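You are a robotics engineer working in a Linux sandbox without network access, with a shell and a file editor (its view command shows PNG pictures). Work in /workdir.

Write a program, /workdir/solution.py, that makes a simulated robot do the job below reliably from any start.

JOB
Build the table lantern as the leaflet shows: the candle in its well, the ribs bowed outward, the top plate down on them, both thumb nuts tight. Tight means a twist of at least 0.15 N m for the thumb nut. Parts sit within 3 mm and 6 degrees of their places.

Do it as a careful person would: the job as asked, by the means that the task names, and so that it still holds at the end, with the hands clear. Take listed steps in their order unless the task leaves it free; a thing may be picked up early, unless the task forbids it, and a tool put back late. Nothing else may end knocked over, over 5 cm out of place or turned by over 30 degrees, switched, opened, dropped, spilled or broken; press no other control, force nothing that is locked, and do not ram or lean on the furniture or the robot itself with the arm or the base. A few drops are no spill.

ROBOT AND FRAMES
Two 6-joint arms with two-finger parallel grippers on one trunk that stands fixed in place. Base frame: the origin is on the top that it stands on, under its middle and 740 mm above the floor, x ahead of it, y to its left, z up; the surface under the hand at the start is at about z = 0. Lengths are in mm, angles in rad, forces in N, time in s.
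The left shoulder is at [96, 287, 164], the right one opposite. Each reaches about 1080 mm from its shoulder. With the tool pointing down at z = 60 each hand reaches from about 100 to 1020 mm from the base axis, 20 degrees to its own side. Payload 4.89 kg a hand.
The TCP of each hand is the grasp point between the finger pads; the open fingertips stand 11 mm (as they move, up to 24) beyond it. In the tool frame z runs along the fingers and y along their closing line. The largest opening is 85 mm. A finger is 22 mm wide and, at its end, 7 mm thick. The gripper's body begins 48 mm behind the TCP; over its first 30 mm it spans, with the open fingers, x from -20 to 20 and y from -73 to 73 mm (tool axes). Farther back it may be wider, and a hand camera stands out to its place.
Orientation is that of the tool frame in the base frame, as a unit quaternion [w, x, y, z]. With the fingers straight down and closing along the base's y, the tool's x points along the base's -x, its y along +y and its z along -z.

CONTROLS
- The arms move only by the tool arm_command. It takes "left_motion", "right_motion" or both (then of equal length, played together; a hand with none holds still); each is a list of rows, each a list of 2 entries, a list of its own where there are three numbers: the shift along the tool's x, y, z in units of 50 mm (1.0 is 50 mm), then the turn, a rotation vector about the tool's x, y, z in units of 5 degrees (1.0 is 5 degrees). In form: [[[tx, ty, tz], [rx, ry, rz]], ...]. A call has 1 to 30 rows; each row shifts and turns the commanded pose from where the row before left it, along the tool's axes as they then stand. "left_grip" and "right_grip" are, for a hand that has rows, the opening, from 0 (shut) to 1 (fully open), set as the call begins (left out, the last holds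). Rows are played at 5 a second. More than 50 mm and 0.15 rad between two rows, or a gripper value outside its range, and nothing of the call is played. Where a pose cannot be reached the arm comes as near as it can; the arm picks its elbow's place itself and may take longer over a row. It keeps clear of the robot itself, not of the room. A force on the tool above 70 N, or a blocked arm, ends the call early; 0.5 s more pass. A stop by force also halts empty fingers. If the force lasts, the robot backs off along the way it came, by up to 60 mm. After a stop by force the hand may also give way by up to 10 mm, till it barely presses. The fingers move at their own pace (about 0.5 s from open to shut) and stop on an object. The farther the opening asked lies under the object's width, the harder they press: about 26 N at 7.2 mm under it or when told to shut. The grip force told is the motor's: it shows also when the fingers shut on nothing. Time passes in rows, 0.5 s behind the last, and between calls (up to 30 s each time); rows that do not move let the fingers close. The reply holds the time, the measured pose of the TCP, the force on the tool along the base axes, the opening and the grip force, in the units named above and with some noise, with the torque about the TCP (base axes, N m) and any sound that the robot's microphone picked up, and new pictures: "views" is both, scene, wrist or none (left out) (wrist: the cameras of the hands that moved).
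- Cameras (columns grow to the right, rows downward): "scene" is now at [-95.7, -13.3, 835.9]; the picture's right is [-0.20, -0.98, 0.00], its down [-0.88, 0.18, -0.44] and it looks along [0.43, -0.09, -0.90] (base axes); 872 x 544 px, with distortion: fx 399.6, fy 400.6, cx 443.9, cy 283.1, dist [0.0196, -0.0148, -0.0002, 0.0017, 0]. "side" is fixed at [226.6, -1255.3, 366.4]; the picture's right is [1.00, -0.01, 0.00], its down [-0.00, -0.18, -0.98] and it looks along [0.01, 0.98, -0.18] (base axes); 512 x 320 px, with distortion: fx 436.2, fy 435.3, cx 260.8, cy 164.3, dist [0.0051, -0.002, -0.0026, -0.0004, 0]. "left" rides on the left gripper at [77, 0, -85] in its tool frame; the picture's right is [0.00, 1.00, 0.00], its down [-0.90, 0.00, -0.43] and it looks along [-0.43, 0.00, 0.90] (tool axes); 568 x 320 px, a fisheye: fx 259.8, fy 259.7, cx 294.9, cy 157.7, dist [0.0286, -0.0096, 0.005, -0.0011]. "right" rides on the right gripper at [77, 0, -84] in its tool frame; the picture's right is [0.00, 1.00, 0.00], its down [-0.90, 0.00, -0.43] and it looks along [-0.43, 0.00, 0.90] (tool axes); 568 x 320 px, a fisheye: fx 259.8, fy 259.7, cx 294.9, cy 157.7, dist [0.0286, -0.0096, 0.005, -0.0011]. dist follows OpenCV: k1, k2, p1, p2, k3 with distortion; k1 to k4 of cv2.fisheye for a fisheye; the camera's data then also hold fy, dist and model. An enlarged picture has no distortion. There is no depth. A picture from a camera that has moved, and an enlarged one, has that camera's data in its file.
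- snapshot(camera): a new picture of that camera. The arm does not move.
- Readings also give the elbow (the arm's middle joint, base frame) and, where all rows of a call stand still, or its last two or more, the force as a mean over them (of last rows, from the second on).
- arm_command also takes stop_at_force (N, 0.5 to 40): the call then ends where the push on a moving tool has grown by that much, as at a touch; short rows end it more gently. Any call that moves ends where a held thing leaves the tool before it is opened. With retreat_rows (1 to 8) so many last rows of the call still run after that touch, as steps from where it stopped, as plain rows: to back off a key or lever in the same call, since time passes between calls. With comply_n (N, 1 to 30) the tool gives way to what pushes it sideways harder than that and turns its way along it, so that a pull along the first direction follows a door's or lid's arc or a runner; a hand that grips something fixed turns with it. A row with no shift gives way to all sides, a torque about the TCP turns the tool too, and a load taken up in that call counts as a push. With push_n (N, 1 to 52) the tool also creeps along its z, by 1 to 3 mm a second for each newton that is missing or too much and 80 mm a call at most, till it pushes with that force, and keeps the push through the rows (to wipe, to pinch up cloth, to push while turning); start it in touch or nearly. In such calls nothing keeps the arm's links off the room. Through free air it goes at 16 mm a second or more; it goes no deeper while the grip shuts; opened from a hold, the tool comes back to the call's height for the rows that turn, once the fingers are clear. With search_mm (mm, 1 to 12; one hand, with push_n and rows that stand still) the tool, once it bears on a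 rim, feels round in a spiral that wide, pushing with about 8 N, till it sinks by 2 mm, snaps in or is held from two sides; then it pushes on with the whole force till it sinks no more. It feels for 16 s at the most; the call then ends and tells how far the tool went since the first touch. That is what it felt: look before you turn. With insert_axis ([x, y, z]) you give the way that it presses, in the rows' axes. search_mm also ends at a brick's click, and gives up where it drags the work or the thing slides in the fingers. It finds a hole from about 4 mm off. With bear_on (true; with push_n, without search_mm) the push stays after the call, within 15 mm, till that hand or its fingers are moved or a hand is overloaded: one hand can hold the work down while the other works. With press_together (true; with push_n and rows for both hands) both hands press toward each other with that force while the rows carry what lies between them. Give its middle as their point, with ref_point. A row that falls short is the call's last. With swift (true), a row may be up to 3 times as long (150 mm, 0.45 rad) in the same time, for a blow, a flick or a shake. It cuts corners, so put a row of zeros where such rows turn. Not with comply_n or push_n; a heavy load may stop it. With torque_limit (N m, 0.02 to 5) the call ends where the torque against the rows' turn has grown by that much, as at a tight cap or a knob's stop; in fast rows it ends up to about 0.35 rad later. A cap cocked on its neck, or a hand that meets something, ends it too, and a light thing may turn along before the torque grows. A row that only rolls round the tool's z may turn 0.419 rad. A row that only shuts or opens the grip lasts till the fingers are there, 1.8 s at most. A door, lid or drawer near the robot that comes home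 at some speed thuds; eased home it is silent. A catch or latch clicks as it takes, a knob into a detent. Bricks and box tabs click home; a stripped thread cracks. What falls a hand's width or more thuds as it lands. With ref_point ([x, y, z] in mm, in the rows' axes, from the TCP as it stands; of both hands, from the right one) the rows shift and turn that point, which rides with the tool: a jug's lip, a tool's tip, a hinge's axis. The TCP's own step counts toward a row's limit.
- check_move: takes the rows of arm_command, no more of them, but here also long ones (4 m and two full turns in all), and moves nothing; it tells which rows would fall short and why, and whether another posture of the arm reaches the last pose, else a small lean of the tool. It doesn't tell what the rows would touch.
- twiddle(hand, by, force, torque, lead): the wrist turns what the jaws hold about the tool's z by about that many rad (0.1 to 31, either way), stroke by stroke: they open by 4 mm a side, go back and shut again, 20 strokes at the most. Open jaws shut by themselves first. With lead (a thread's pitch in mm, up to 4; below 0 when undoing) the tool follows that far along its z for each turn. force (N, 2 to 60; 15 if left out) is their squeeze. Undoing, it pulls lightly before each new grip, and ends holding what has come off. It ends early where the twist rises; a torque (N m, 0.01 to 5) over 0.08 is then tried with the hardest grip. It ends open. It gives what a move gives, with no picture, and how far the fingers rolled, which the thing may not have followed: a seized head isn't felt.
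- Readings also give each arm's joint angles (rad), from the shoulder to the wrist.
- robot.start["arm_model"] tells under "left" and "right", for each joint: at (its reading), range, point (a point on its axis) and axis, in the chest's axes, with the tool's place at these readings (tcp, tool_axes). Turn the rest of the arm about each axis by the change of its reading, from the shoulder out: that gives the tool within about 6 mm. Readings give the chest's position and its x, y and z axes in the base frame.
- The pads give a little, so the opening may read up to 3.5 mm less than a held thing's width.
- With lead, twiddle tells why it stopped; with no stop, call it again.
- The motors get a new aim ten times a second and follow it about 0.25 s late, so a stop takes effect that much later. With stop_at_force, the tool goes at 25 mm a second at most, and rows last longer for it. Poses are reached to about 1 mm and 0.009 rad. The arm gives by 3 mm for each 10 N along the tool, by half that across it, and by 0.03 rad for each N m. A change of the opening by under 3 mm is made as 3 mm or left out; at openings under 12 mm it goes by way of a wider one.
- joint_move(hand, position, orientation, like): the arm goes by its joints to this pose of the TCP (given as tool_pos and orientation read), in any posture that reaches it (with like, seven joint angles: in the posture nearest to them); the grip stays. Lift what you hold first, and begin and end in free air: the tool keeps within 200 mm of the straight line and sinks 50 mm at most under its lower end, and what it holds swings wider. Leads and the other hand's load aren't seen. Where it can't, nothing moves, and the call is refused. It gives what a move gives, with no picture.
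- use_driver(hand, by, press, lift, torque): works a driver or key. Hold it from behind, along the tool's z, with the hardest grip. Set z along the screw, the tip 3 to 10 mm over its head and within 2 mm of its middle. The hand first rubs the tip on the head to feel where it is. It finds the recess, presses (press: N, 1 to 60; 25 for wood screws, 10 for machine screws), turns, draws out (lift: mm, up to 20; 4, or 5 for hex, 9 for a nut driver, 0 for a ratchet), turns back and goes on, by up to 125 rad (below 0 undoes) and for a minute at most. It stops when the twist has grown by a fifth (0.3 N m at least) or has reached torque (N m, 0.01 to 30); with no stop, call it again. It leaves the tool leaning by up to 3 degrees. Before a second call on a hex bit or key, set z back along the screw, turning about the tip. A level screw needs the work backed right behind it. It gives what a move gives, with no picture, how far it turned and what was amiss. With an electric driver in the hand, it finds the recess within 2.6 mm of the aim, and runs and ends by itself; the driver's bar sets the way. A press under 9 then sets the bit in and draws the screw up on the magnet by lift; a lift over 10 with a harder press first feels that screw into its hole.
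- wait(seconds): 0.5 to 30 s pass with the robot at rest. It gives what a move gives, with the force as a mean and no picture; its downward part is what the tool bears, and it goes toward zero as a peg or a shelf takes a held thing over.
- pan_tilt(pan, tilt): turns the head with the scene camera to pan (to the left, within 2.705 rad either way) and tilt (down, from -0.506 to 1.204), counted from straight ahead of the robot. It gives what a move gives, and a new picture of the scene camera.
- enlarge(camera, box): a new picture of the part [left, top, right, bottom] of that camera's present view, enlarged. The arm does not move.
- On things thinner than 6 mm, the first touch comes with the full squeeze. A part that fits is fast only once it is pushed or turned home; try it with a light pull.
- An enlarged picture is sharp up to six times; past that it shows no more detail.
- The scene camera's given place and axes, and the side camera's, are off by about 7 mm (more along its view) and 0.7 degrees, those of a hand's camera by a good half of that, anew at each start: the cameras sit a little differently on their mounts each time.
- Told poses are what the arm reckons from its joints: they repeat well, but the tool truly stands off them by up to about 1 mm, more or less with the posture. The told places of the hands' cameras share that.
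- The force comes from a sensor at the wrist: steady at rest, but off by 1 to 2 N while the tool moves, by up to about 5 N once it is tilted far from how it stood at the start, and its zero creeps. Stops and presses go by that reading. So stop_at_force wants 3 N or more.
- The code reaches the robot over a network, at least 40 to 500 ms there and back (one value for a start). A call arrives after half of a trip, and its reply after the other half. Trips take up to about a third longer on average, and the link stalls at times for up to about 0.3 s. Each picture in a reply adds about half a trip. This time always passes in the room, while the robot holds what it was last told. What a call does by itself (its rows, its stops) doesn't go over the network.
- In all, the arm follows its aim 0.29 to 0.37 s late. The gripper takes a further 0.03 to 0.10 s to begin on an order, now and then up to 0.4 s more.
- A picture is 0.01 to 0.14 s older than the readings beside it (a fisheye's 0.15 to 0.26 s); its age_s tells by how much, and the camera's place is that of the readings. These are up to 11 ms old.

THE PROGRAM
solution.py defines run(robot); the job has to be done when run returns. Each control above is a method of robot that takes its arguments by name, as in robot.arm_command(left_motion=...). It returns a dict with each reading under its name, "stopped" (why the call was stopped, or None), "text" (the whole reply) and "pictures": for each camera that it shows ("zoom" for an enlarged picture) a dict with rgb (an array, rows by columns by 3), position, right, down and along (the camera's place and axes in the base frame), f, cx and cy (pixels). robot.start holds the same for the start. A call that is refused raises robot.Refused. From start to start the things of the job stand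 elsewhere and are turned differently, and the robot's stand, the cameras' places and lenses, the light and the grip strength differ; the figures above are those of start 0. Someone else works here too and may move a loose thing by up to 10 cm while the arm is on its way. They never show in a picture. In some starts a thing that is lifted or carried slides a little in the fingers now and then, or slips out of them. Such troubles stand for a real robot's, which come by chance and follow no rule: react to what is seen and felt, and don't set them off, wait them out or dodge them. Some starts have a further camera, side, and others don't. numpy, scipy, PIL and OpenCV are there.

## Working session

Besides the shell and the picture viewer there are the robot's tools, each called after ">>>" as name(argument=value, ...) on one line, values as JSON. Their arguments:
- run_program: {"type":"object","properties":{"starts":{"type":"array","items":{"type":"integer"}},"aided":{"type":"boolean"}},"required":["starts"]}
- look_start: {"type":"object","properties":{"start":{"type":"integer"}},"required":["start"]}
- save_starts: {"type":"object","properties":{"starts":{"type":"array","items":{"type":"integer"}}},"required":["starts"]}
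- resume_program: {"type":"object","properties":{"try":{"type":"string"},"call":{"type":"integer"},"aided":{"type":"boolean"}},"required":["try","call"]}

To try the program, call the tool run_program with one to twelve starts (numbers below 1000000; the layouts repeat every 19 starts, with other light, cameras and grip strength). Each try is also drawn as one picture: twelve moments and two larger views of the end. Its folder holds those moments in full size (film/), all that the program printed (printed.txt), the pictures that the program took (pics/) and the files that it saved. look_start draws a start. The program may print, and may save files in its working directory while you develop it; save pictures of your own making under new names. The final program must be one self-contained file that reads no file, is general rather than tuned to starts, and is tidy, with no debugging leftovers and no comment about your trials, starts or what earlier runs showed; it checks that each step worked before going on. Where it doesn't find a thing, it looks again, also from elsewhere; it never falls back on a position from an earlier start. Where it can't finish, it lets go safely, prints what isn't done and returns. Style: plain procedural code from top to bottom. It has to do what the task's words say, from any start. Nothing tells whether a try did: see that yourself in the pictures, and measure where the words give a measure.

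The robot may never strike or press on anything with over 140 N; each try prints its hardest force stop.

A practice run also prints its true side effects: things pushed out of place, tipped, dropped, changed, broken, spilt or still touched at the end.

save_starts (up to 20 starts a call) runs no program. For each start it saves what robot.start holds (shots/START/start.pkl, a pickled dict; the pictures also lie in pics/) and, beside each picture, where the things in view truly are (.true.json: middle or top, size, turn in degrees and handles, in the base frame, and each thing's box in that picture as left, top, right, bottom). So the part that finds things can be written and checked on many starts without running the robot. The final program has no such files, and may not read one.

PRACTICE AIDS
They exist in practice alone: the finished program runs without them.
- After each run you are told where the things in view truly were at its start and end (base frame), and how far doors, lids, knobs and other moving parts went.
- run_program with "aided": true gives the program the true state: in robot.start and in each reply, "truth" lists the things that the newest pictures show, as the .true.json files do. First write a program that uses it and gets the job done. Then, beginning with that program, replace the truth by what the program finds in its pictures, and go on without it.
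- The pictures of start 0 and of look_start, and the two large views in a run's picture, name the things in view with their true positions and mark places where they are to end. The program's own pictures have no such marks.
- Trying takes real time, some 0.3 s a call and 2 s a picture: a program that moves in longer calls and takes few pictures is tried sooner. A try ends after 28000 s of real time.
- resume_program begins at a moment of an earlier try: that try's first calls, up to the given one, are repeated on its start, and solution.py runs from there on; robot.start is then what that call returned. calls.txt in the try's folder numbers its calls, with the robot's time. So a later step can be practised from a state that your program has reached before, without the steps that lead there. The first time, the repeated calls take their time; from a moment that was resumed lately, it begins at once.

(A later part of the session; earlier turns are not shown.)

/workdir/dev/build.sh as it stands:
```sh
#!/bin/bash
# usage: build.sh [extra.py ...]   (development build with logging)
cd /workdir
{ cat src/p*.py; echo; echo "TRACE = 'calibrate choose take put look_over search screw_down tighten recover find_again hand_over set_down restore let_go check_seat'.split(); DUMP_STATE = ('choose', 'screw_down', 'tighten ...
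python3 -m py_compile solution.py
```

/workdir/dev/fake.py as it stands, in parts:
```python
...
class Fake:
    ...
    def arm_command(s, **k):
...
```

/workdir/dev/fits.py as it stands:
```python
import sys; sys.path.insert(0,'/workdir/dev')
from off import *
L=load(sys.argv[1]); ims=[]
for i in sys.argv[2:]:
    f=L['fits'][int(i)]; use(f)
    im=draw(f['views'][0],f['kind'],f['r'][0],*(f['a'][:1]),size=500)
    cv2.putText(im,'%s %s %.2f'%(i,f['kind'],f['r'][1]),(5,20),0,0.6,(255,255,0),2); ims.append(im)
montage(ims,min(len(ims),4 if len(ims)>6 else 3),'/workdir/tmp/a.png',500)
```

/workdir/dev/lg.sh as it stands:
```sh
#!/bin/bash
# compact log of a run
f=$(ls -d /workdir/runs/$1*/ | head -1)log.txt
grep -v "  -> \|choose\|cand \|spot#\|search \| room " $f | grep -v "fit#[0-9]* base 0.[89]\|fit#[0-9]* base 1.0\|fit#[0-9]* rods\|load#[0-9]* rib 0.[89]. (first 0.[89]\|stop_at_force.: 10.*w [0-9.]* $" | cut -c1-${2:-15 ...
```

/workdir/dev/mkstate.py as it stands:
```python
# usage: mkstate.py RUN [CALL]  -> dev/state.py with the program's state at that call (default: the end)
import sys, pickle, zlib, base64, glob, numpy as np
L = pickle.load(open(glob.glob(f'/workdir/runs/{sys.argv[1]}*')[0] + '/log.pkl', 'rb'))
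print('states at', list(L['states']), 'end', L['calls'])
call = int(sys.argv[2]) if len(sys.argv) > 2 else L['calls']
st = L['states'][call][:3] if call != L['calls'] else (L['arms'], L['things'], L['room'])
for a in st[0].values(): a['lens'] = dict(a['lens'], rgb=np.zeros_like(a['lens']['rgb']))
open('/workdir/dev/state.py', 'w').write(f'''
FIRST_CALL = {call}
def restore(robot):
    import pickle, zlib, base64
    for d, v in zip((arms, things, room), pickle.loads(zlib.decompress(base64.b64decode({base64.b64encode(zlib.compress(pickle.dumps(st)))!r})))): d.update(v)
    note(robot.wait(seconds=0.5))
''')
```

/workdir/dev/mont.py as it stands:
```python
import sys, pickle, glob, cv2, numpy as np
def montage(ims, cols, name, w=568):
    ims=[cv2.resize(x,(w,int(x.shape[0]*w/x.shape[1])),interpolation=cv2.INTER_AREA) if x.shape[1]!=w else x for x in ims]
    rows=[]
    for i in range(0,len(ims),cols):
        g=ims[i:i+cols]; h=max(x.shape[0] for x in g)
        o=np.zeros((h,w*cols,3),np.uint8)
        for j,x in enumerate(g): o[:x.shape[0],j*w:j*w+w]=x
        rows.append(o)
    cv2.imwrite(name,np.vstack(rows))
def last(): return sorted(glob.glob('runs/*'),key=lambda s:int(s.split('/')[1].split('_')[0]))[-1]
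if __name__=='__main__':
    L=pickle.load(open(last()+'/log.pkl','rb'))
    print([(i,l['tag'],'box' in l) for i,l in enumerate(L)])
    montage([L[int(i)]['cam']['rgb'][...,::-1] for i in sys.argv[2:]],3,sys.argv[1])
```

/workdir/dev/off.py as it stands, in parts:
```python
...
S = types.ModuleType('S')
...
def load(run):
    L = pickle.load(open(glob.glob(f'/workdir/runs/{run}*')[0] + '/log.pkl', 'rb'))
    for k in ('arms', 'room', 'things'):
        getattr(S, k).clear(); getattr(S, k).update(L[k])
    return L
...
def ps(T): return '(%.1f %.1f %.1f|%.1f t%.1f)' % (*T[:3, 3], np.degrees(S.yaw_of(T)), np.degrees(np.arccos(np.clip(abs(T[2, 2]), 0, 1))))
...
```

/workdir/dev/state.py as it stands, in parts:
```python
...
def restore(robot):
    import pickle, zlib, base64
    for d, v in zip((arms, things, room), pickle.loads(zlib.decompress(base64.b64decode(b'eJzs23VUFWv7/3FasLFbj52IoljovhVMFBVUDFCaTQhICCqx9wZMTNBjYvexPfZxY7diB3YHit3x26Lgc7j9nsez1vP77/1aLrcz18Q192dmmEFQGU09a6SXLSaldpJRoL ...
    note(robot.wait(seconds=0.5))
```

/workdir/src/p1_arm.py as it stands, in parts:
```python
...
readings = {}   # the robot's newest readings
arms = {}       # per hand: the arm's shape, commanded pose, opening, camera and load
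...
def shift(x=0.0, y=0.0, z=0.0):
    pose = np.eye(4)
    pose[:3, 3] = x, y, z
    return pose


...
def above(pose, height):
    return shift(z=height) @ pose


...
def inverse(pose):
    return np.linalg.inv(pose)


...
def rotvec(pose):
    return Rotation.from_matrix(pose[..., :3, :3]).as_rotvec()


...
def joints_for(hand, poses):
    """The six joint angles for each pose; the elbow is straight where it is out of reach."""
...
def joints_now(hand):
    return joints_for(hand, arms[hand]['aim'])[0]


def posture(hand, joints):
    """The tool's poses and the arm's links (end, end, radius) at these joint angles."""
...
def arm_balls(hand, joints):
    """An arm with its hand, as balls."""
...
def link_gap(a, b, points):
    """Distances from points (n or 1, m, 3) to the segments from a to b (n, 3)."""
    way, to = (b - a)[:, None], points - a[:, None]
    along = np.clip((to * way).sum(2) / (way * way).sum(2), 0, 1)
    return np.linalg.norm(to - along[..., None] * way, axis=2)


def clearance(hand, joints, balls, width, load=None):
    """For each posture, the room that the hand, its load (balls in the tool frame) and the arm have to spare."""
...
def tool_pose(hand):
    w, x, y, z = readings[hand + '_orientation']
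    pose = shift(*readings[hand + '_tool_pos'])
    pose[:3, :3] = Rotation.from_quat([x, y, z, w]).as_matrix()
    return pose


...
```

>>> run_program(starts=[123,124,125,126,127,128], aided=true)

```text
start 123: the program ran to its end; ended at 874 s after 583 calls; force stops 0; side effects: none; picture: runs/035_start123/film.png
truly, at the start (base frame, mm): lantern base middle [218.0, 33.0, 78.0], turned -132.0 degrees; electric candle middle [383.0, 308.0, 35.0], turned -84.0 degrees; lantern rib middle [220.0, 176.0, 75.0], turned 90.0 degrees; lantern rib middle [265.0, 176.0, 75.0], turned 90.0 degrees; lantern rib middle [310.0, 176.0, 75.0], turned 90.0 degrees; lantern rib middle [220.0, -177.0, 75.0], turned -90.0 degrees; lantern rib middle [265.0, -177.0, 75.0], turned -90.0 degrees; lantern rib middle [310.0, -177.0, 75.0], turned -90.0 degrees; top plate middle [415.0, -368.0, 24.0], turned -145.0 degrees; thumb nut middle [304.0, 306.0, 8.0], turned -115.0 degrees; thumb nut middle [102.0, 194.0, 8.0], turned -179.0 degrees; leaflet middle [482.0, -3.0, 133.0], turned -95.0 degrees
truly, at the end (base frame, mm): lantern base middle [219.0, 39.0, 78.0], turned -131.0 degrees; electric candle middle [220.0, 39.0, 41.0], turned -50.0 degrees; lantern rib middle [230.0, 93.0, 75.0], turned 79.0 degrees; lantern rib middle [168.0, 21.0, 75.0], turned -161.0 degrees; lantern rib middle [178.0, 75.0, 75.0], turned 139.0 degrees; lantern rib middle [271.0, 57.0, 75.0], turned 20.0 degrees; lantern rib middle [261.0, 4.0, 75.0], turned -41.0 degrees; lantern rib middle [210.0, -15.0, 75.0], turned -101.0 degrees; top plate middle [219.0, 39.0, 162.0], turned -130.0 degrees; thumb nut middle [184.0, -2.0, 156.0], turned -100.0 degrees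; thumb nut middle [255.0, 80.0, 152.0], turned 143.0 degrees; leaflet middle [482.0, -3.0, 133.0], turned -95.0 degrees
the rows must be a list of 1 to 30 entries
the rows must be a list of 1 to 30 entries
the rows must be a list of 1 to 30 entries
the rows must be a list of 1 to 30 entries
the rows must be a list of 1 to 30 entries
the rows must be a list of 1 to 30 entries
the rows must be a list of 1 to 30 entries
the rows must be a list of 1 to 30 entries
the rows must be a list of 1 to 30 entries
the rows must be a list of 1 to 30 entries
the rows must be a list of 1 to 30 entries
the rows must be a list of 1 to 30 entries
the rows must be a list of 1 to 30 entries
the rows must be a list of 1 to 30 entries
the rows must be a list of 1 to 30 entries
the rows must be a list of 1 to 30 entries
Not done: screwing down nut 1, screwing down nut 2, tightening nut 1, tightening nut 2

start 124: the program ran to its end; ended at 980 s after 643 calls; force stops 0; side effects: none; picture: runs/035_start124/film.png
truly, at the start (base frame, mm): lantern base middle [312.0, 136.0, 78.0], turned -127.0 degrees; electric candle middle [163.0, 310.0, 35.0], turned -127.0 degrees; lantern rib middle [320.0, 277.0, 75.0], turned 90.0 degrees; lantern rib middle [365.0, 277.0, 75.0], turned 90.0 degrees; lantern rib middle [410.0, 277.0, 75.0], turned 90.0 degrees; lantern rib middle [320.0, -77.0, 75.0], turned -90.0 degrees; lantern rib middle [365.0, -77.0, 75.0], turned -90.0 degrees; lantern rib middle [410.0, -77.0, 75.0], turned -90.0 degrees; top plate middle [492.0, -260.0, 24.0], turned -54.0 degrees; thumb nut middle [450.0, 325.0, 8.0], turned -39.0 degrees; thumb nut middle [476.0, 460.0, 8.0], turned 116.0 degrees; axle cap middle [390.0, -420.0, 9.0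], turned -90.0 degrees; green gear middle [405.0, -505.0, 10.0], turned 180.0 degrees; axle cap middle [330.0, -425.0, 9.0], turned -90.0 degrees; leaflet middle [631.0, 116.0, 133.0], turned -89.0 degrees
truly, at the end (base frame, mm): lantern base middle [310.0, 133.0, 78.0], turned -127.0 degrees; electric candle middle [310.0, 133.0, 41.0], turned -119.0 degrees; lantern rib middle [259.0, 112.0, 75.0], turned -157.0 degrees; lantern rib middle [317.0, 187.0, 75.0], turned 83.0 degrees; lantern rib middle [266.0, 166.0, 75.0], turned 143.0 degrees; lantern rib middle [360.0, 154.0, 75.0], turned 23.0 degrees; lantern rib middle [303.0, 79.0, 75.0], turned -98.0 degrees; lantern rib middle [353.0, 100.0, 75.0], turned -37.0 degrees; top plate middle [310.0, 133.0, 162.0], turned -128.0 degrees; thumb nut middle [343.0, 176.0, 156.0], turned -38.0 degrees; thumb nut middle [277.0, 90.0, 152.0], turned 56.0 degrees; leaflet middle [631.0, 116.0, 133.0], turned -89.0 degrees
the top has slipped out of the fingers
the top has slipped out of the fingers
the top has slipped out of the fingers
the rows must be a list of 1 to 30 entries
the rows must be a list of 1 to 30 entries
the rows must be a list of 1 to 30 entries
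the rows must be a list of 1 to 30 entries
the rows must be a list of 1 to 30 entries
the rows must be a list of 1 to 30 entries
the rows must be a list of 1 to 30 entries
the rows must be a list of 1 to 30 entries
the rows must be a list of 1 to 30 entries
the rows must be a list of 1 to 30 entries
the rows must be a list of 1 to 30 entries
the rows must be a list of 1 to 30 entries
the rows must be a list of 1 to 30 entries
the rows must be a list of 1 to 30 entries
the rows must be a list of 1 to 30 entries
the rows must be a list of 1 to 30 entries
Not done: screwing down nut 1, screwing down nut 2, tightening nut 1, tightening nut 2

start 125: the program ran to its end; ended at 995 s after 688 calls; force stops 0; side effects: none; picture: runs/035_start125/film.png
truly, at the start (base frame, mm): lantern base middle [267.0, -38.0, 78.0], turned -178.0 degrees; electric candle middle [369.0, 345.0, 35.0], turned -168.0 degrees; lantern rib middle [320.0, 177.0, 75.0], turned 90.0 degrees; lantern rib middle [365.0, 177.0, 75.0], turned 90.0 degrees; lantern rib middle [410.0, 177.0, 75.0], turned 90.0 degrees; lantern rib middle [320.0, -177.0, 75.0], turned -90.0 degrees; lantern rib middle [365.0, -177.0, 75.0], turned -90.0 degrees; lantern rib middle [410.0, -177.0, 75.0], turned -90.0 degrees; top plate middle [419.0, -396.0, 24.0], turned 21.0 degrees; thumb nut middle [224.0, 262.0, 8.0], turned -120.0 degrees; thumb nut middle [473.0, 289.0, 8.0], turned -146.0 degrees; leaflet middle [572.0, 11.0, 133.0], turned -98.0 degrees; axle cap middle [390.0, -520.0, 9.0], turned -90.0 degrees; axle cap middle [330.0, -525.0, 9.0], turned -90.0 degrees; green gear middle [405.0, -605.0, 10.0], turned 180.0 degrees
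truly, at the end (base frame, mm): lantern base middle [274.0, -39.0, 78.0], turned -179.0 degrees; electric candle middle [275.0, -39.0, 41.0], turned 178.0 degrees; lantern rib middle [321.0, -11.0, 75.0], turned 31.0 degrees; lantern rib middle [275.0, -93.0, 75.0], turned -90.0 degrees; lantern rib middle [227.0, -12.0, 75.0], turned 151.0 degrees; lantern rib middle [322.0, -65.0, 75.0], turned -29.0 degrees; lantern rib middle [227.0, -66.0, 75.0], turned -149.0 degrees; lantern rib middle [274.0, 16.0, 75.0], turned 90.0 degrees; top plate middle [274.0, -38.0, 162.0], turned 0.0 degrees; thumb nut middle [220.0, -39.0, 152.0], turned -159.0 degrees; thumb nut middle [328.0, -38.0, 156.0], turned -179.0 degrees; leaflet middle [572.0, 11.0, 133.0], turned -98.0 degrees
the rows must be a list of 1 to 30 entries
cannot see the nut 1 on its rod
the rows must be a list of 1 to 30 entries
the top is not where it was
cannot see the nut 1 on its rod
cannot see the nut 1 on its rod
cannot see the nut 1 on its rod
cannot see the nut 1 on its rod
cannot see the nut 1 on its rod
cannot see the nut 1 on its rod
cannot see the nut 1 on its rod
cannot see the nut 1 on its rod
cannot see the nut 1 on its rod
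cannot see the nut 1 on its rod
cannot see the nut 1 on its rod
cannot see the nut 1 on its rod
Not done: screwing down nut 1, screwing down nut 2, tightening nut 1, tightening nut 2

start 126: the program ran to its end; ended at 734 s after 421 calls; force stops 0; side effects: none; picture: runs/035_start126/film.png
truly, at the start (base frame, mm): lantern base middle [362.0, 39.0, 78.0], turned 77.0 degrees; electric candle middle [402.0, 328.0, 35.0], turned -179.0 degrees; lantern rib middle [320.0, 176.0, 75.0], turned 90.0 degrees; lantern rib middle [365.0, 176.0, 75.0], turned 90.0 degrees; lantern rib middle [410.0, 176.0, 75.0], turned 90.0 degrees; lantern rib middle [320.0, -177.0, 75.0], turned -90.0 degrees; lantern rib middle [365.0, -177.0, 75.0], turned -90.0 degrees; lantern rib middle [410.0, -177.0, 75.0], turned -90.0 degrees; top plate middle [423.0, -343.0, 24.0], turned -175.0 degrees; thumb nut middle [371.0, 268.0, 8.0], turned -74.0 degrees; thumb nut middle [124.0, 280.0, 8.0], turned 96.0 degrees; leaflet middle [609.0, 71.0, 133.0], turned -95.0 degrees
truly, at the end (base frame, mm): lantern base middle [362.0, 39.0, 78.0], turned 77.0 degrees; electric candle middle [362.0, 39.0, 41.0], turned 153.0 degrees; lantern rib middle [309.0, 51.0, 75.0], turned 167.0 degrees; lantern rib middle [346.0, 91.0, 75.0], turned 108.0 degrees; lantern rib middle [325.0, -1.0, 75.0], turned -133.0 degrees; lantern rib middle [378.0, -14.0, 75.0], turned -73.0 degrees; lantern rib middle [415.0, 27.0, 75.0], turned -12.0 degrees; lantern rib middle [399.0, 79.0, 75.0], turned 47.0 degrees; top plate middle [344.0, -320.0, 24.0], turned -174.0 degrees; thumb nut middle [371.0, 268.0, 8.0], turned -74.0 degrees; thumb nut middle [124.0, 280.0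, 8.0], turned 96.0 degrees
the rib 2 has slipped out of the fingers
the top is not in the fingers
the top has slipped out of the fingers
the right arm did not get there: stopped in row 19 (right hand): the arm was blocked; the commanded pose is now the measured one
the right arm did not get there: None
the right arm did not get there: None
the right arm did not get there: None
the right arm did not get there: None
the right arm did not get there: None
the right arm did not get there: None
the right arm did not get there: None
the right arm did not get there: None
the right arm did not get there: None
the right arm did not get there: None
the right arm did not get there: None
the right arm did not get there: None
the right arm did not get there: None
Not done: the top plate, putting on nut 1, putting on nut 2, screwing down nut 1, screwing down nut 2, tightening nut 1, tightening nut 2

start 127: the program ran to its end; ended at 886 s after 602 calls; force stops 0; side effects: none; picture: runs/035_start127/film.png
truly, at the start (base frame, mm): lantern base middle [354.0, -83.0, 78.0], turned 119.0 degrees; electric candle middle [383.0, 262.0, 35.0], turned -64.0 degrees; lantern rib middle [270.0, 127.0, 75.0], turned 90.0 degrees; lantern rib middle [315.0, 127.0, 75.0], turned 90.0 degrees; lantern rib middle [360.0, 127.0, 75.0], turned 90.0 degrees; lantern rib middle [270.0, -227.0, 75.0], turned -90.0 degrees; lantern rib middle [315.0, -227.0, 75.0], turned -90.0 degrees; lantern rib middle [360.0, -227.0, 75.0], turned -90.0 degrees; top plate middle [290.0, -418.0, 24.0], turned -25.0 degrees; thumb nut middle [192.0, 227.0, 8.0], turned 146.0 degrees; thumb nut middle [335.0, 58.0, 8.0], turned -155.0 degrees; leaflet middle [579.0, -50.0,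 133.0], turned -90.0 degrees; axle cap middle [340.0, -570.0, 9.0], turned -90.0 degrees; green gear middle [355.0, -655.0, 10.0], turned 180.0 degrees; axle cap middle [280.0, -575.0, 9.0], turned -90.0 degrees
truly, at the end (base frame, mm): lantern base middle [356.0, -84.0, 78.0], turned 120.0 degrees; electric candle middle [356.0, -85.0, 41.0], turned -110.0 degrees; lantern rib middle [404.0, -57.0, 75.0], turned 30.0 degrees; lantern rib middle [356.0, -139.0, 75.0], turned -90.0 degrees; lantern rib middle [309.0, -57.0, 75.0], turned 150.0 degrees; lantern rib middle [356.0, -30.0, 75.0], turned 90.0 degrees; lantern rib middle [403.0, -112.0, 75.0], turned -30.0 degrees; lantern rib middle [309.0, -112.0, 75.0], turned -150.0 degrees; top plate middle [356.0, -84.0, 162.0], turned -60.0 degrees; thumb nut middle [329.0, -37.0, 156.0], turned 119.0 degrees; thumb nut middle [383.0, -131.0, 152.0], turned 146.0 degrees; leaflet middle [579.0, -50.0, 133.0], turned -90.0 degrees
the top is not in the fingers
the rows must be a list of 1 to 30 entries
the rows must be a list of 1 to 30 entries
the rows must be a list of 1 to 30 entries
the rows must be a list of 1 to 30 entries
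the rows must be a list of 1 to 30 entries
the rows must be a list of 1 to 30 entries
the rows must be a list of 1 to 30 entries
the rows must be a list of 1 to 30 entries
the rows must be a list of 1 to 30 entries
the rows must be a list of 1 to 30 entries
the rows must be a list of 1 to 30 entries
the rows must be a list of 1 to 30 entries
the rows must be a list of 1 to 30 entries
the rows must be a list of 1 to 30 entries
the rows must be a list of 1 to 30 entries
the rows must be a list of 1 to 30 entries
Not done: screwing down nut 1, screwing down nut 2, tightening nut 1, tightening nut 2

start 128: the program ran to its end; ended at 826 s after 501 calls; force stops 0; side effects: ln nut0 is still touched; picture: runs/035_start128/film.png
truly, at the start (base frame, mm): lantern base middle [211.0, 127.0, 78.0], turned 54.0 degrees; electric candle middle [87.0, 276.0, 35.0], turned -87.0 degrees; lantern rib middle [220.0, 327.0, 75.0], turned 90.0 degrees; lantern rib middle [265.0, 327.0, 75.0], turned 90.0 degrees; lantern rib middle [310.0, 327.0, 75.0], turned 90.0 degrees; lantern rib middle [220.0, -27.0, 75.0], turned -90.0 degrees; lantern rib middle [265.0, -27.0, 75.0], turned -90.0 degrees; lantern rib middle [310.0, -27.0, 75.0], turned -90.0 degrees; top plate middle [230.0, -170.0, 24.0], turned -96.0 degrees; thumb nut middle [151.0, 337.0, 8.0], turned 15.0 degrees; thumb nut middle [361.0, 351.0, 8.0], turned -116.0 degrees; axle cap middle [290.0, -370.0, 9.0], turned -90.0 degrees; green gear middle [305.0, -455.0, 10.0], turned 180.0 degrees; leaflet middle [529.0, 150.0, 133.0], turned -90.0 degrees; axle cap middle [230.0, -375.0, 9.0], turned -90.0 degrees; leaflet middle [529.0, -650.0, 133.0], turned -90.0 degrees
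truly, at the end (base frame, mm): lantern base middle [210.0, 126.0, 78.0], turned 54.0 degrees; electric candle middle [209.0, 127.0, 41.0], turned -138.0 degrees; lantern rib middle [216.0, 181.0, 75.0], turned 84.0 degrees; lantern rib middle [160.0, 105.0, 75.0], turned -156.0 degrees; lantern rib middle [254.0, 94.0, 75.0], turned -36.0 degrees; lantern rib middle [260.0, 148.0, 75.0], turned 24.0 degrees; lantern rib middle [204.0, 72.0, 75.0], turned -96.0 degrees; lantern rib middle [166.0, 159.0, 75.0], turned 144.0 degrees; top plate middle [210.0, 127.0, 162.0], turned 54.0 degrees; thumb nut middle [152.0, 337.0, 27.0], turned 15.0 degrees; thumb nut middle [242.0, 170.0, 156.0], turned -127.0 degrees; leaflet middle [529.0, 150.0, 133.0], turned -90.0 degrees
the top has slipped out of the fingers
the right arm did not get there: None
the right arm did not get there: None
the right arm did not get there: None
the right arm did not get there: None
the right arm did not get there: None
the right arm did not get there: None
the right arm did not get there: None
the right arm did not get there: None
the right arm did not get there: None
the right arm did not get there: None
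the right arm did not get there: None
the right arm did not get there: None
the right arm did not get there: None
the right arm did not get there: None
the right arm did not get there: None
the right arm did not get there: None
the right arm did not get there: None
the right arm did not get there: None
the right arm did not get there: None
the right arm did not get there: None
the right arm did not get there: None
the right arm did not get there: None
the right arm did not get there: None
the right arm did not get there: None
the right arm did not get there: None
the right arm did not get there: None
the right arm did not get there: None
the right arm did not get there: None
the right arm did not get there: None
the right arm did not get there: None
the right arm did not get there: None
the right arm did not get there: None
Not done: putting on nut 2, screwing down nut 1, screwing down nut 2, tightening nut 1, tightening nut 2
```

```bash
cd /workdir; for s in 124 126 127 128; do echo == $s; grep -n "take right top\|take left top" runs/035_start$s/log.txt | head -1; dev/lg.sh 035_start$s 190 | awk '/take (left|right) top/{f=1} f' | grep -v "look_over\|sift" | head -32; done
```

```text
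== 124
== 126
== 127
== 128
```

```bash
cd /workdir && for s in 124 126 128; do echo == $s; dev/lg.sh 035_start$s 170 | awk '/take +(left|right) top/{f=1} f' | grep -v "look_over\|sift" | head -26; done
```

```text
== 124
 220  303 take  left top (0.0 0.0 36.0|-90.0 t0.0)
 223  307  fit#84 top 0.91 (491.9 -260.0 0.3|126.7 t0.0) [-1.61  0.15  0.29] [ 0.01 -0.02  0.07]
 228  314   load#85 top 0.89 (first 0.89) (491.9 -260.1 0.2|126.8 t0.1) [-0.06 -0.02 -0.12] [-0.07  0.02  0.15] 
 230  318  TROUBLE the top has slipped out of the fingers
 230  318 recover 
 234  325  find_again  top
 251  362   made out#86 top 0.70 (490.4 -257.9 0.0|-55.1 t0.0) axis [0. 0. 1.]
 251  362 take  right top (0.0 0.0 36.0|-90.0 t0.0)
 254  372  fit#87 top 0.86 (490.3 -257.4 -0.1|-55.1 t0.1) [-0.39  0.25 -0.1 ] [-0.06  0.01  0.  ]
 259  379   load#88 top 0.82 (first 0.81) (490.0 -257.0 0.0|-55.5 t0.1) [-0.29 -0.08  0.12] [-0.1   0.07 -0.47] 
 261  382 put  right (0.0 0.0 138.0|0.0 t0.0)
 263  387  TROUBLE the top has slipped out of the fingers
 263  387 recover 
 267  393  find_again  top
 282  423   made out#89 top 0.85 (493.5 -259.0 0.0|-54.8 t0.0) axis [ 0. -0.  1.]
 282  423 take  right top (0.0 0.0 36.0|-90.0 t0.0)
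 285  434  fit#90 top 0.84 (493.3 -259.1 -0.2|-55.1 t0.1) [-0.01 -0.21 -0.24] [-0.09 -0.   -0.25]
 289  440   load#91 top 0.80 (first 0.78) (493.3 -258.8 -0.1|-55.3 t0.1) [-0.26  0.19  0.14] [-0.03  0.   -0.27] 
 291  444 put  right (0.0 0.0 138.0|0.0 t0.0)
 293  449  TROUBLE the top has slipped out of the fingers
 293  449 recover 
 297  455  find_again  top
 312  489   made out#92 top 0.88 (487.2 -241.4 0.0|130.9 t0.0) axis [0. 0. 1.]
 312  489 take  right top (0.0 0.0 36.0|90.0 t0.0)
 315  500  fit#93 top 0.86 (487.0 -241.3 -0.1|130.8 t0.1) [ 0.17  0.02 -0.11] [ 0.07 -0.   -0.16]
 319  506   load#94 top 0.83 (first 0.80) (487.0 -240.7 -0.1|130.7 t0.1) [ 0.27 -0.42 -0.01] [ 0.    0.01 -0.07] 
== 126
 264  459 take  left top (0.0 0.0 36.0|-90.0 t0.0)
 267  465  fit#90 top 0.90 (423.4 -343.0 -0.1|5.4 t0.1) [-0.29 -1.46 -0.07] [-0.06  0.01  0.12]
 272  473  TROUBLE the top is not in the fingers
 272  473 recover 
 276  481  find_again  top
 291  519   made out#91 top 0.81 (345.7 -322.3 0.0|6.1 t0.0) axis [ 0. -0.  1.]
 291  519 take  right top (0.0 0.0 36.0|-90.0 t0.0)
 294  528  fit#92 top 0.90 (346.0 -322.1 -0.2|6.1 t0.1) [ 0.35  0.18 -0.23] [-0.07 -0.    0.04]
 299  536   load#93 top 0.87 (first 0.87) (345.4 -322.0 -0.1|6.3 t0.0) [-0.06  0.16  0.1 ] [-0.09 -0.07  0.18] 
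 301  540  TROUBLE the top has slipped out of the fingers
 301  540 recover 
 305  547  find_again  top
 317  576    play right {} (44.7 -232.6 535.7|-38.7 t2.5) short [  7.18 -25.73  19.07] F [0.5, -0.2, 0.3] w 84.8 stopped in row 19 (right hand): the arm was blocked; the 
 317  576    TROUBLE the right arm did not get there: stopped in row 19 (right hand): the arm was blocked; the commanded pose is now the measured one
 317  576 recover 
 321  582  find_again  top
 323  584    TROUBLE the right arm did not get there: None
 323  584 recover 
 327  589  find_again  top
 333  601    TROUBLE the right arm did not get there: None
 333  601 recover 
 337  606  find_again  top
 338  607    TROUBLE the right arm did not get there: None
 338  607 recover 
 342  612  find_again  top
 346  620    TROUBLE the right arm did not get there: None
== 128
 224  382 take  left top (0.0 0.0 36.0|-90.0 t0.0)
 228  394  fit#84 top 0.92 (230.5 -169.9 0.2|84.0 t0.0) [ 0.36 -0.62  0.21] [-0.02 -0.02 -0.03]
 233  402   load#85 top 0.88 (first 0.88) (230.1 -169.4 0.3|83.8 t0.1) [-0.14  0.54  0.04] [ 0.05  0.06 -0.26] 
 235  407 put  left (0.0 0.0 138.0|180.0 t0.0)
 236  409  TROUBLE the top has slipped out of the fingers
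 236  409 recover 
 240  416  find_again  top
 252  452   made out#86 top 0.87 (245.3 -130.7 0.0|-76.8 t0.0) axis [-0. -0.  1.]
 252  452 take  left top (0.0 0.0 36.0|90.0 t0.0)
 255  464  fit#87 top 0.91 (245.1 -130.9 -0.1|-76.9 t0.0) [ 0.11 -0.17 -0.07] [ 0.03  0.03 -0.01]
 262  475   load#88 top 0.88 (first 0.88) (245.0 -131.1 0.2|-77.0 t0.1) [ 0.09 -0.23  0.29] [-0.01  0.03 -0.19] 
 264  480 put  left (0.0 0.0 138.0|0.0 t0.0)
 266  485   load#89 top 0.72 (first 0.72) (216.2 134.3 200.8|53.7 t0.2) [-0.01 -0.01 -0.07] [ 0.04  0.14 -0.05] 
 269  489   load#91 top 0.70 (first 0.70) (210.4 127.5 163.7|53.7 t0.2) [ 0.02  0.01 -0.02] [ 0.01  0.05 -0.01] 
 272  492   load#93 top 0.70 (first 0.69) (211.3 127.1 157.6|53.7 t0.2) [ 0.   -0.    0.01] [ 0.01 -0.    0.01] 
 275  500  play left {'stop_at_force': 6} (210.5 127.3 174.6|143.6 t0.0) short [1.24 0.14 7.48] F [-0.7, -0.3, -0.1] w 5.6 stopped in row 17 (left hand): the force on the
 276  500   load#94 top 0.81 (first 0.77) (210.8 127.3 138.1|53.7 t0.1) [ 0.01 -0.02 -0.02] [ 0.03 -0.04 -0.01] 
 276  500 let_go  left
 279  507 check_seat  left top
 280  507  fit#95 base 0.60 (211.0 127.2 0.1|53.6 t0.0) [ 0.22 -0.24  0.02] [0.   0.   0.07]
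 280  507  fit#96 base 0.60 (211.0 127.2 0.1|53.6 t0.0) [-0.   -0.    0.01] [ 0. -0. -0.]
 281  507  fit#97 top 0.94 (211.0 127.3 138.1|53.7 t0.1) [ 0.11 -0.16  0.  ] [-0.02 -0.02  0.02]
 281  507 take  left nut 2 (0.0 0.0 26.0|-165.0 t0.0)
 284  515  fit#98 nut 0.76 (361.1 351.7 0.1|3.0 t0.0) [0.31 1.06 0.12] [-0.   -0.    4.92]
 284  515  fit#99 nut 0.77 (361.1 351.7 0.1|5.0 t0.0) [0.49 0.99 0.13] [ 0.   -0.   -3.09]
 284  515  fit#100 nut 0.69 (361.2 351.7 -0.0|17.4 t0.0) [ 0.7   0.85 -0.  ] [-0.   -0.   -0.68]
```

```bash
cd /workdir && sed -n '226,232p;258,265p;288,294p' runs/035_start124/calls.txt | cut -c1-330; grep -c SLID runs/035_start12*/log.txt; grep -h SLID runs/035_start12*/log.txt | cut -c1-150; ls runs/035_start124/pics | sed -n '20,60p' | tr '\n' ' '
```

```text
226 313.1 s arm_command
227 314.4 s arm_command
228 314.5 s enlarge
229 316.4 s arm_command
230 318.0 s arm_command
231 320.5 s arm_command
232 322.3 s arm_command
258 378.6 s arm_command
259 378.7 s enlarge
260 381.0 s arm_command
261 382.5 s arm_command
262 385.2 s arm_command
263 387.0 s arm_command
264 388.2 s arm_command
265 389.3 s arm_command
288 440.0 s arm_command
289 440.1 s enlarge
290 442.4 s arm_command
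291 444.3 s arm_command
292 447.0 s arm_command
293 449.1 s arm_command
294 450.2 s arm_command
runs/035_start123/log.txt:0
runs/035_start124/log.txt:2
runs/035_start125/log.txt:3
runs/035_start126/log.txt:0
runs/035_start127/log.txt:0
runs/035_start128/log.txt:3
 103  158   load#36 rib 0.93 (first 0.47) (270.1 108.9 64.1|-157.3 t0.2) [  0.36   0.54 -10.58] [ 0.27  0.21 -0.  ] SLID
 180  258   load#66 rib 0.95 (first 0.67) (354.0 164.8 71.0|23.0 t1.6) [ 2.35 -0.04 -3.81] [-0.02 -1.51  0.16] SLID
 165  243   load#56 rib 0.85 (first 0.59) (275.7 -87.2 69.3|-89.0 t1.6) [ 2.97  0.04 -5.59] [-0.04 -1.72 -0.16] SLID
 190  273   load#66 rib 0.89 (first 0.29) (317.8 -53.5 40.7|-28.8 t3.9) [  6.39  -0.05 -34.41] [-0.06 -3.99 -0.02] SLID
 215  311   load#76 rib 0.86 (first 0.56) (226.8 -68.8 69.2|-149.1 t1.4) [ 3.11  0.13 -6.56] [ 0.03 -1.66 -0.06] SLID
 130  238   load#46 rib 0.95 (first 0.61) (169.3 97.9 70.5|-156.2 t2.0) [ 2.35  0.08 -4.77] [ 0.05 -1.83 -0.16] SLID
 155  279   load#56 rib 0.92 (first 0.58) (257.5 104.6 68.6|-35.7 t2.0) [ 3.08  0.25 -5.8 ] [ 0.13 -2.02 -0.06] SLID
 210  363   load#76 rib 0.89 (first 0.58) (253.2 155.0 70.2|23.8 t1.4) [ 2.63  0.14 -4.8 ] [ 0.03 -1.66 -0.17] SLID
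013_zoom.png 014_right.json 014_right.png 017_zoom.json 017_zoom.png 018_right.json 018_right.png 020_zoom.json 020_zoom.png 021_right.json 021_right.png 024_zoom.json 024_zoom.png 025_right.json 025_right.png 029_zoom.json 029_zoom.png 030_left.json 030_left.png 032_zoom.json 032_zoom.png 033_left.json 033_left.png 036_zoom.json 036_zoom.png 037_left.json 037_left.png 039_zoom.json 039_zoom.png 040_left.json 040_left.png 043_zoom.json 043_zoom.png 044_left.json 044_left.png 050_zoom.json 050_zoom.png 056_zoom.json 056_zoom.png 061_zoom.json 061_zoom.png 
```

```bash
cd /workdir && python3 dev/fits.py 035_start124 84 85 86 87 88 89; python3 - <<'E'
import pickle
L=pickle.load(open('/workdir/runs/035_start124/log.pkl','rb'))
for k,v in L['truth'].items():
    if 226<=k<=232 or 258<=k<=264 or 289<=k<=294: print(k,[ (t['centre'],t['yaw'],t['tilt']) for t in v if t['name']=='top plate'])
E
```

```text
226 [([492.0, -260.0, 24.0], -54.0, 0)]
227 [([492.0, -260.0, 24.0], -53.0, 0)]
228 [([492.0, -260.0, 24.0], -53.0, 0)]
229 [([492.0, -260.0, 39.0], -53.0, 0)]
230 [([491.0, -258.0, 24.0], -55.0, 0)]
231 [([491.0, -258.0, 24.0], -55.0, 0)]
232 [([491.0, -258.0, 24.0], -55.0, 0)]
258 [([491.0, -257.0, 24.0], -55.0, 0)]
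259 [([491.0, -257.0, 24.0], -55.0, 0)]
260 [([490.0, -257.0, 40.0], -55.0, 0)]
261 [([490.0, -257.0, 85.0], -55.0, 0)]
262 [([490.0, -257.0, 85.0], -55.0, 0)]
263 [([494.0, -259.0, 24.0], -55.0, 0)]
264 [([494.0, -259.0, 24.0], -55.0, 0)]
289 [([494.0, -259.0, 24.0], -55.0, 0)]
290 [([494.0, -259.0, 39.0], -55.0, 0)]
291 [([493.0, -259.0, 85.0], -55.0, 0)]
292 [([493.0, -259.0, 85.0], -55.0, 0)]
293 [([488.0, -242.0, 24.0], -49.0, 0)]
294 [([488.0, -242.0, 24.0], -49.0, 0)]
```

View /workdir/tmp/a.png

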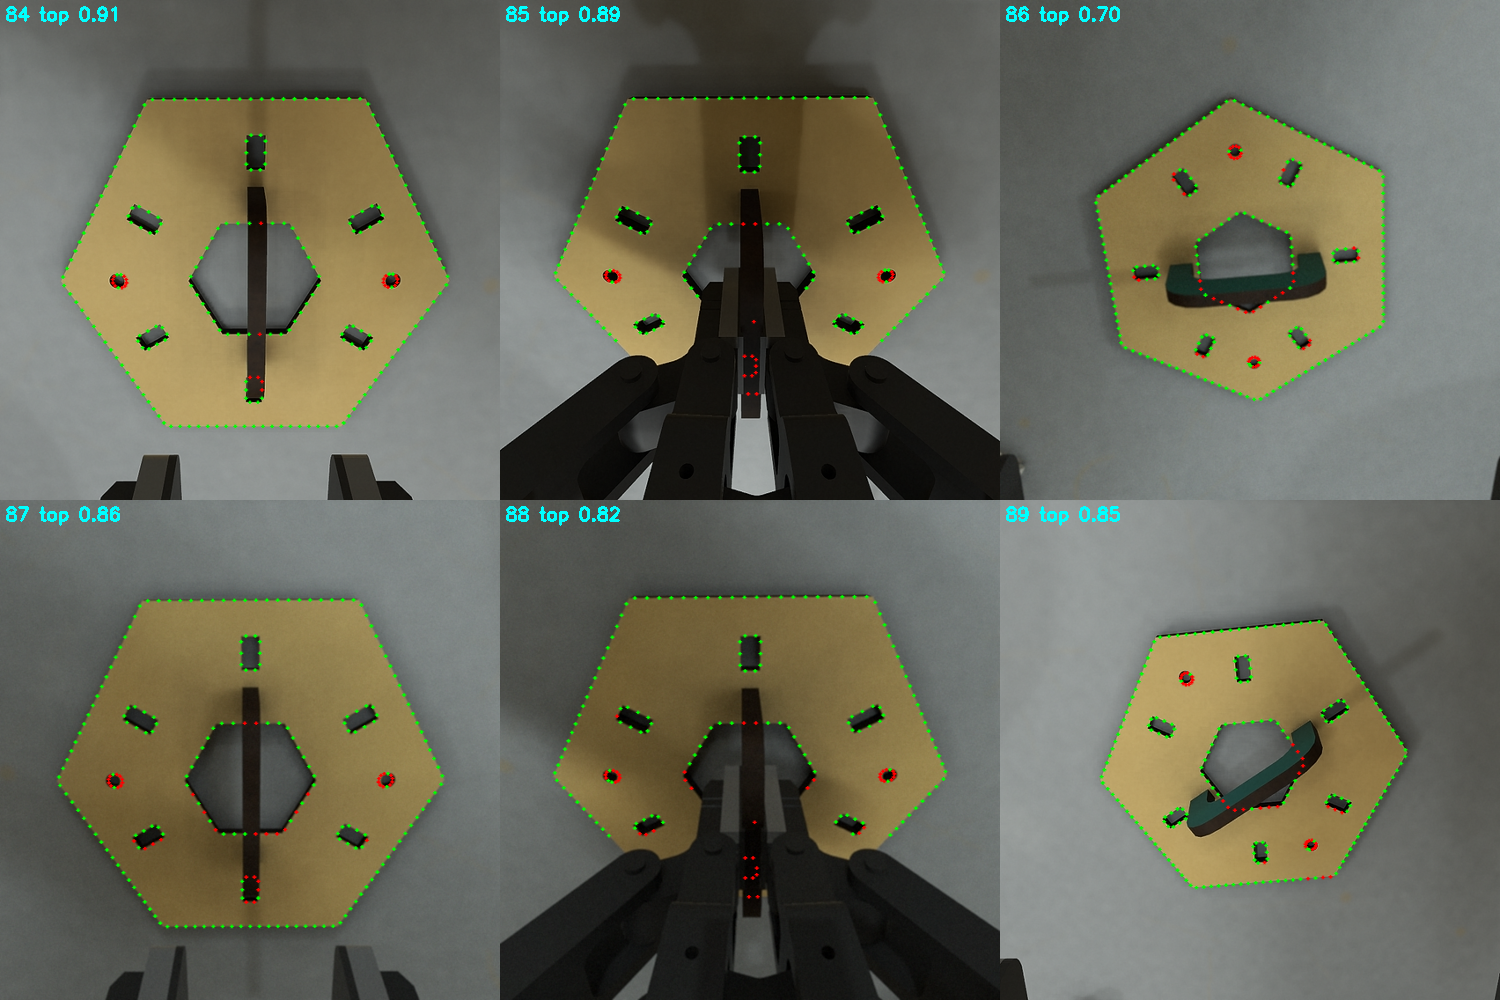

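```bash
cd /workdir && python3 - <<'E'
import sys; sys.path.insert(0,'/workdir/dev')
from off import *
for run in ('035_start126','035_start128'):
    L=load(run); n=0
    for k,(a,t,r,rd) in L['states'].items():
        if k>=(301 if '126' in run else 300) and n<5:
            n+=1
            for h in S.HANDS:
                S.readings.update(rd); S.arms.update(a)
                print(run,k,h,np.delete(rd[h+'_joint angles'],2),'mine',S.joints_for(h,S.tool_pose(h))[0],ps(S.tool_pose(h)),ps(a[h]['aim']),(rd['stopped'] or '')[:60])
            print('   ','|'.join(l for l in rd['text'].split('\n') if not l.startswith(('left', 'right', 'chest', 'head', 'clock')))[:300])
print(S.arms['right']['range'])
E
dev/lg.sh 035_start128 170 | awk '$1>=300' | head -24; dev/lg.sh 035_start126 170 | awk '$1>=305' | head -12
```

```text
035_start126 301 left [1.   0.07 0.77 0.83 1.58 0.53] mine [1.   0.06 0.78 0.83 1.58 0.53] (173.1 -3.2 607.6|153.2 t0.5) (173.1 -3.1 607.6|153.2 t0.0) stopped in row 4 (right hand): the held thing left the tool;
035_start126 301 right [-0.13 -0.36  2.54  2.18  1.57 -1.81] mine [-0.13 -0.36  2.54  2.18  1.58 -1.81] (346.2 -322.2 95.9|-83.7 t0.3) (346.1 -322.4 95.9|-83.9 t0.0) stopped in row 4 (right hand): the held thing left the tool;
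    stopped in row 4 (right hand): the held thing left the tool; the commanded pose is now the measured one
035_start126 317 left [ 1.    0.42  0.47  0.88  1.58 -0.01] mine [ 1.01  0.42  0.47  0.88  1.58 -0.01] (256.5 -135.7 557.8|121.6 t0.7) (256.2 -135.6 557.9|121.6 t0.7) stopped in row 19 (right hand): the arm was blocked; the com
035_start126 317 right [-0.61 -0.96  1.29  0.33  1.53 -3.08] mine [ 0.85 -0.66  1.46  0.84  1.56 -1.62] (44.7 -232.6 535.7|-38.7 t2.5) (44.7 -232.6 535.7|-38.7 t2.5) stopped in row 19 (right hand): the arm was blocked; the com
    stops so far: 1|stopped in row 19 (right hand): the arm was blocked; the commanded pose is now the measured one
035_start126 323 left [ 0.8   0.4   0.5   0.9   1.57 -0.01] mine [ 0.8   0.4   0.5   0.9   1.57 -0.01] (363.0 -83.9 556.7|133.3 t0.0) (362.9 -84.0 557.3|133.4 t0.0) 
035_start126 323 right [-0.61 -0.96  1.29  0.33  1.52 -3.08] mine [ 0.85 -0.66  1.46  0.84  1.56 -1.62] (44.8 -232.6 535.7|-38.7 t2.5) (44.8 -232.6 535.7|-38.7 t2.5) 
    stops so far: 1
035_start126 333 left [ 1.    0.05  0.8   0.85  1.57 -0.59] mine [ 1.    0.05  0.8   0.85  1.57 -0.59] (172.0 -2.5 605.0|89.0 t0.1) (171.9 -2.1 605.4|89.1 t0.0) 
035_start126 333 right [-0.61 -0.96  1.29  0.33  1.53 -3.08] mine [ 0.85 -0.66  1.46  0.84  1.56 -1.62] (44.7 -232.6 535.7|-38.7 t2.5) (44.7 -232.6 535.7|-38.7 t2.5) 
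    stops so far: 1
035_start126 338 left [ 1.    0.05  0.8   0.85  1.57 -0.59] mine [ 1.    0.05  0.8   0.85  1.57 -0.59] (172.0 -2.5 605.1|89.0 t0.1) (171.9 -2.1 605.4|89.1 t0.0) 
035_start126 338 right [-0.61 -0.96  1.29  0.33  1.53 -3.08] mine [ 0.85 -0.66  1.46  0.84  1.56 -1.62] (44.7 -232.6 535.7|-38.7 t2.5) (44.7 -232.6 535.7|-38.7 t2.5) 
    stops so far: 1
035_start128 310 left [ 0.49 -0.52  2.23  1.72  1.57  0.64] mine [ 0.49 -0.51  2.23  1.72  1.57  0.64] (242.1 170.1 234.7|-171.3 t0.3) (242.7 170.1 235.0|-171.2 t0.3) 
035_start128 310 right [ 1.19 -0.59  1.49  0.89  1.57  0.56] mine [ 1.19 -0.6   1.49  0.89  1.57  0.56] (-2.6 -215.6 518.0|-143.9 t0.3) (-2.8 -215.8 518.1|-143.9 t0.0) 
    
035_start128 321 left [ 1.2  -0.3   0.9   0.6   1.57  0.65] mine [ 1.2  -0.3   0.9   0.6   1.57  0.65] (5.7 189.8 651.2|148.1 t0.2) (5.8 189.3 651.6|148.1 t0.0) 
035_start128 321 right [ 1.15  0.83  1.18  1.84  1.2  -2.  ] mine [ 1.15  0.83  1.17  1.84  1.2  -2.  ] (156.1 337.1 48.5|-1.3 t23.1) (156.1 337.1 48.5|-1.3 t23.1) 
    
035_start128 325 left [ 1.2  -0.3   0.9   0.6   1.57  0.65] mine [ 1.2  -0.3   0.9   0.6   1.57  0.65] (5.7 189.8 651.1|148.1 t0.2) (5.8 189.3 651.6|148.1 t0.0) 
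035_start128 325 right [ 1.15  0.83  1.18  1.84  1.2  -2.  ] mine [ 1.15  0.83  1.17  1.84  1.2  -2.  ] (156.1 337.1 48.5|-1.3 t23.1) (156.1 337.1 48.5|-1.3 t23.1) 
    
035_start128 329 left [ 1.2  -0.3   0.9   0.6   1.57  0.65] mine [ 1.2  -0.3   0.9   0.6   1.57  0.65] (5.7 189.8 651.1|148.1 t0.2) (5.8 189.3 651.6|148.1 t0.0) 
035_start128 329 right [ 1.15  0.83  1.18  1.84  1.2  -2.  ] mine [ 1.15  0.83  1.17  1.84  1.2  -2.  ] (156.1 337.1 48.5|-1.3 t23.1) (156.1 337.1 48.5|-1.3 t23.1) 
    
035_start128 334 left [ 1.2  -0.3   0.9   0.6   1.57  0.65] mine [ 1.2  -0.3   0.9   0.6   1.57  0.65] (5.7 189.8 651.1|148.1 t0.2) (5.8 189.3 651.6|148.1 t0.0) 
035_start128 334 right [ 1.15  0.83  1.18  1.84  1.2  -2.  ] mine [ 1.15  0.83  1.17  1.84  1.2  -2.  ] (156.1 337.1 48.5|-1.3 t23.1) (156.1 337.1 48.5|-1.3 t23.1) 
    
[[-2.97  2.97]
 [-1.66  1.95]
 [ 0.03  2.86]
 [-1.15  4.76]
 [-2.97  2.97]
 [-3.05  3.05]]
 304  546  play left {'stop_at_force': 6} (242.4 170.0 175.0|-171.3 t0.3) short [ 0.46 -0.43 13.3 ] F [-1.2, -0.1, 0.0] w 25.2 stopped in row 9 (left hand): the force on 
 305  546   load#107 nut 0.87 (first 0.87) (242.0 170.1 148.9|-6.4 t0.2) [-0.01  0.01  0.11] [ 0.01 -0.01 -0.01] 
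 305  546 let_go  left
 308  552 check_seat  left nut 2
 309  552  fit#108 top 0.93 (210.2 126.8 137.9|53.7 t0.0) [-0.6   0.11 -0.19] [-0.02 -0.    0.02]
 310  552  fit#109 nut 0.76 (241.9 170.1 149.2|-6.5 t0.1) [-0.14  0.    0.31] [ 0.08  0.11 -0.15]
 310  552  fit#110 nut 0.76 (242.1 170.2 148.7|3.7 t0.0) [ 0.1   0.09 -0.15] [0.17 0.08 0.03]
 310  552  fit#111 nut 0.69 (242.2 170.1 148.5|13.6 t0.2) [ 0.21 -0.04 -0.35] [-0.05  0.05 -0.06]
 310  552 take  right nut 1 (4.2 -1.1 28.5|-15.0 t22.9)
 314  565  fit#112 nut 0.66 (151.6 336.5 0.1|-0.8 t0.0) [-0.28 -0.52  0.06] [ 0.    0.   -0.55]
 314  565  fit#113 nut 0.77 (151.6 336.5 0.1|13.9 t0.0) [-0.34 -0.46  0.05] [0.01 0.   4.15]
 314  565  fit#114 nut 0.75 (151.6 336.5 0.0|16.0 t0.0) [-0.43 -0.4   0.05] [ 0.    0.   -3.78]
 318  572   load#115 nut 0.87 (first 0.87) (151.6 336.6 -0.0|14.0 t0.1) [-0.06 -0.08 -0.06] [-0.02 -0.01  0.02] 
 320  576 set_down  right
 321  577  TROUBLE the right arm did not get there: None
 321  577 recover 
 324  582 set_down  right
 325  583  TROUBLE the right arm did not get there: None
 325  583 recover 
 328  587 set_down  right
 329  589  TROUBLE the right arm did not get there: None
 329  589 recover 
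 332  593 set_down  right
 334  596  TROUBLE the right arm did not get there: None
 305  547  find_again  top
 305  547   look_over  [ 346.11 -321.91    0.  ] 300 [3.14 3.67 4.19]
 308  553   look_over  [ 346.11 -321.91    0.  ] 300 [5.24 5.76 0.  ]
 311  558   look_over  [ 346.11 -321.91    0.  ] 300 [1.05 1.57 2.09]
 314  563   sift#9 3 1.04(343 -320 24 t0) 0.36(332 -319 52 t29) 0.27(362 -312 59 t37)
 314  563   look_over  [ 343.19 -320.92   24.62] 232.31 [1.57 2.09 2.62]
 316  570   look_over  [ 343.19 -320.92   24.62] 232.31 [3.67 4.19 4.71]
 317  576    play right {} (44.7 -232.6 535.7|-38.7 t2.5) short [  7.18 -25.73  19.07] F [0.5, -0.2, 0.3] w 84.8 stopped in row 19 (right hand): the arm was blocked; the 
 317  576    TROUBLE the right arm did not get there: stopped in row 19 (right hand): the arm was blocked; the commanded pose is now the measured one
 317  576 recover 
 321  582  find_again  top
 321  582   look_over  [ 346.11 -321.91    0.  ] 300 [1.05 1.57 2.09]
```

```bash
cd /workdir && python3 dev/mkstate.py 035_start128 321 && cat > dev/x8.py <<'E'
def rows_for(hand, poses):
    chain = np.array([arms[hand]['aim'], *poses]); steps = inverse(chain[:-1]) @ chain[1:]
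    return [[(step[:3, 3] / 50).tolist(), (np.degrees(rotvec(step)) / 5).tolist()] for step in steps]
def run(robot):
    restore(robot)
    hand = 'right'; aim = arms[hand]['aim']
    def parts(pose):
        j = joints_for(hand, pose); ob = arm_balls('left', joints_now('left')); poses, links = posture(hand, j)
        _, l2 = posture('left', joints_now('left'))
        M = np.array([[link_gap(a, b, np.linspace(c[0], d[0], 12)[None]).min() - r - s for c, d, s in l2] for a, b, r in links])
        i, k = np.unravel_index(M.argmin(), M.shape)
        hb = arm_balls(hand, j[0])[-27:]
        H = np.array([(link_gap(c, d, hb[None, :, :3]) - hb[:, 3]).min() - s for c, d, s in l2])
        return 'clr %.0f link %d-%d %.0f hand-%d %.0f' % (clearance(hand, j, ob, 25)[0], i, k, M.min(), H.argmin(), H.min())
    for d in ([0, 0, 0], [0, 0, 5], [0, 0, 20], [0, 0, 45], [10, 0, 20], [20, 0, 20], [0, -10, 20], [0, -20, 20], [-10, 0, 0], [0, 10, 0]):
        goal = shift(*d) @ aim
        r = robot.check_move(right_motion=rows_for(hand, [goal]))
        print(d, parts(goal), r['text'][:260])
    r = robot.arm_command(right_motion=rows_for(hand, [above(aim, 20), above(aim, 40)]))
    print('|'.join(l for l in r['text'].split('\n') if not l.startswith(('left', 'chest', 'head', 'clock'))))
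    print(list(r.keys()))
E
dev/build.sh dev/state.py dev/x8.py
```

```text
states at [41, 66, 91, 119, 144, 170, 196, 224, 236, 252, 281, 310, 321, 325, 329, 334, 338, 342, 347, 351, 355, 359, 363, 368, 372, 376, 381, 391, 398, 405, 412, 419, 426, 433, 441, 448, 456, 463, 471, 478, 486, 493] end 501
```

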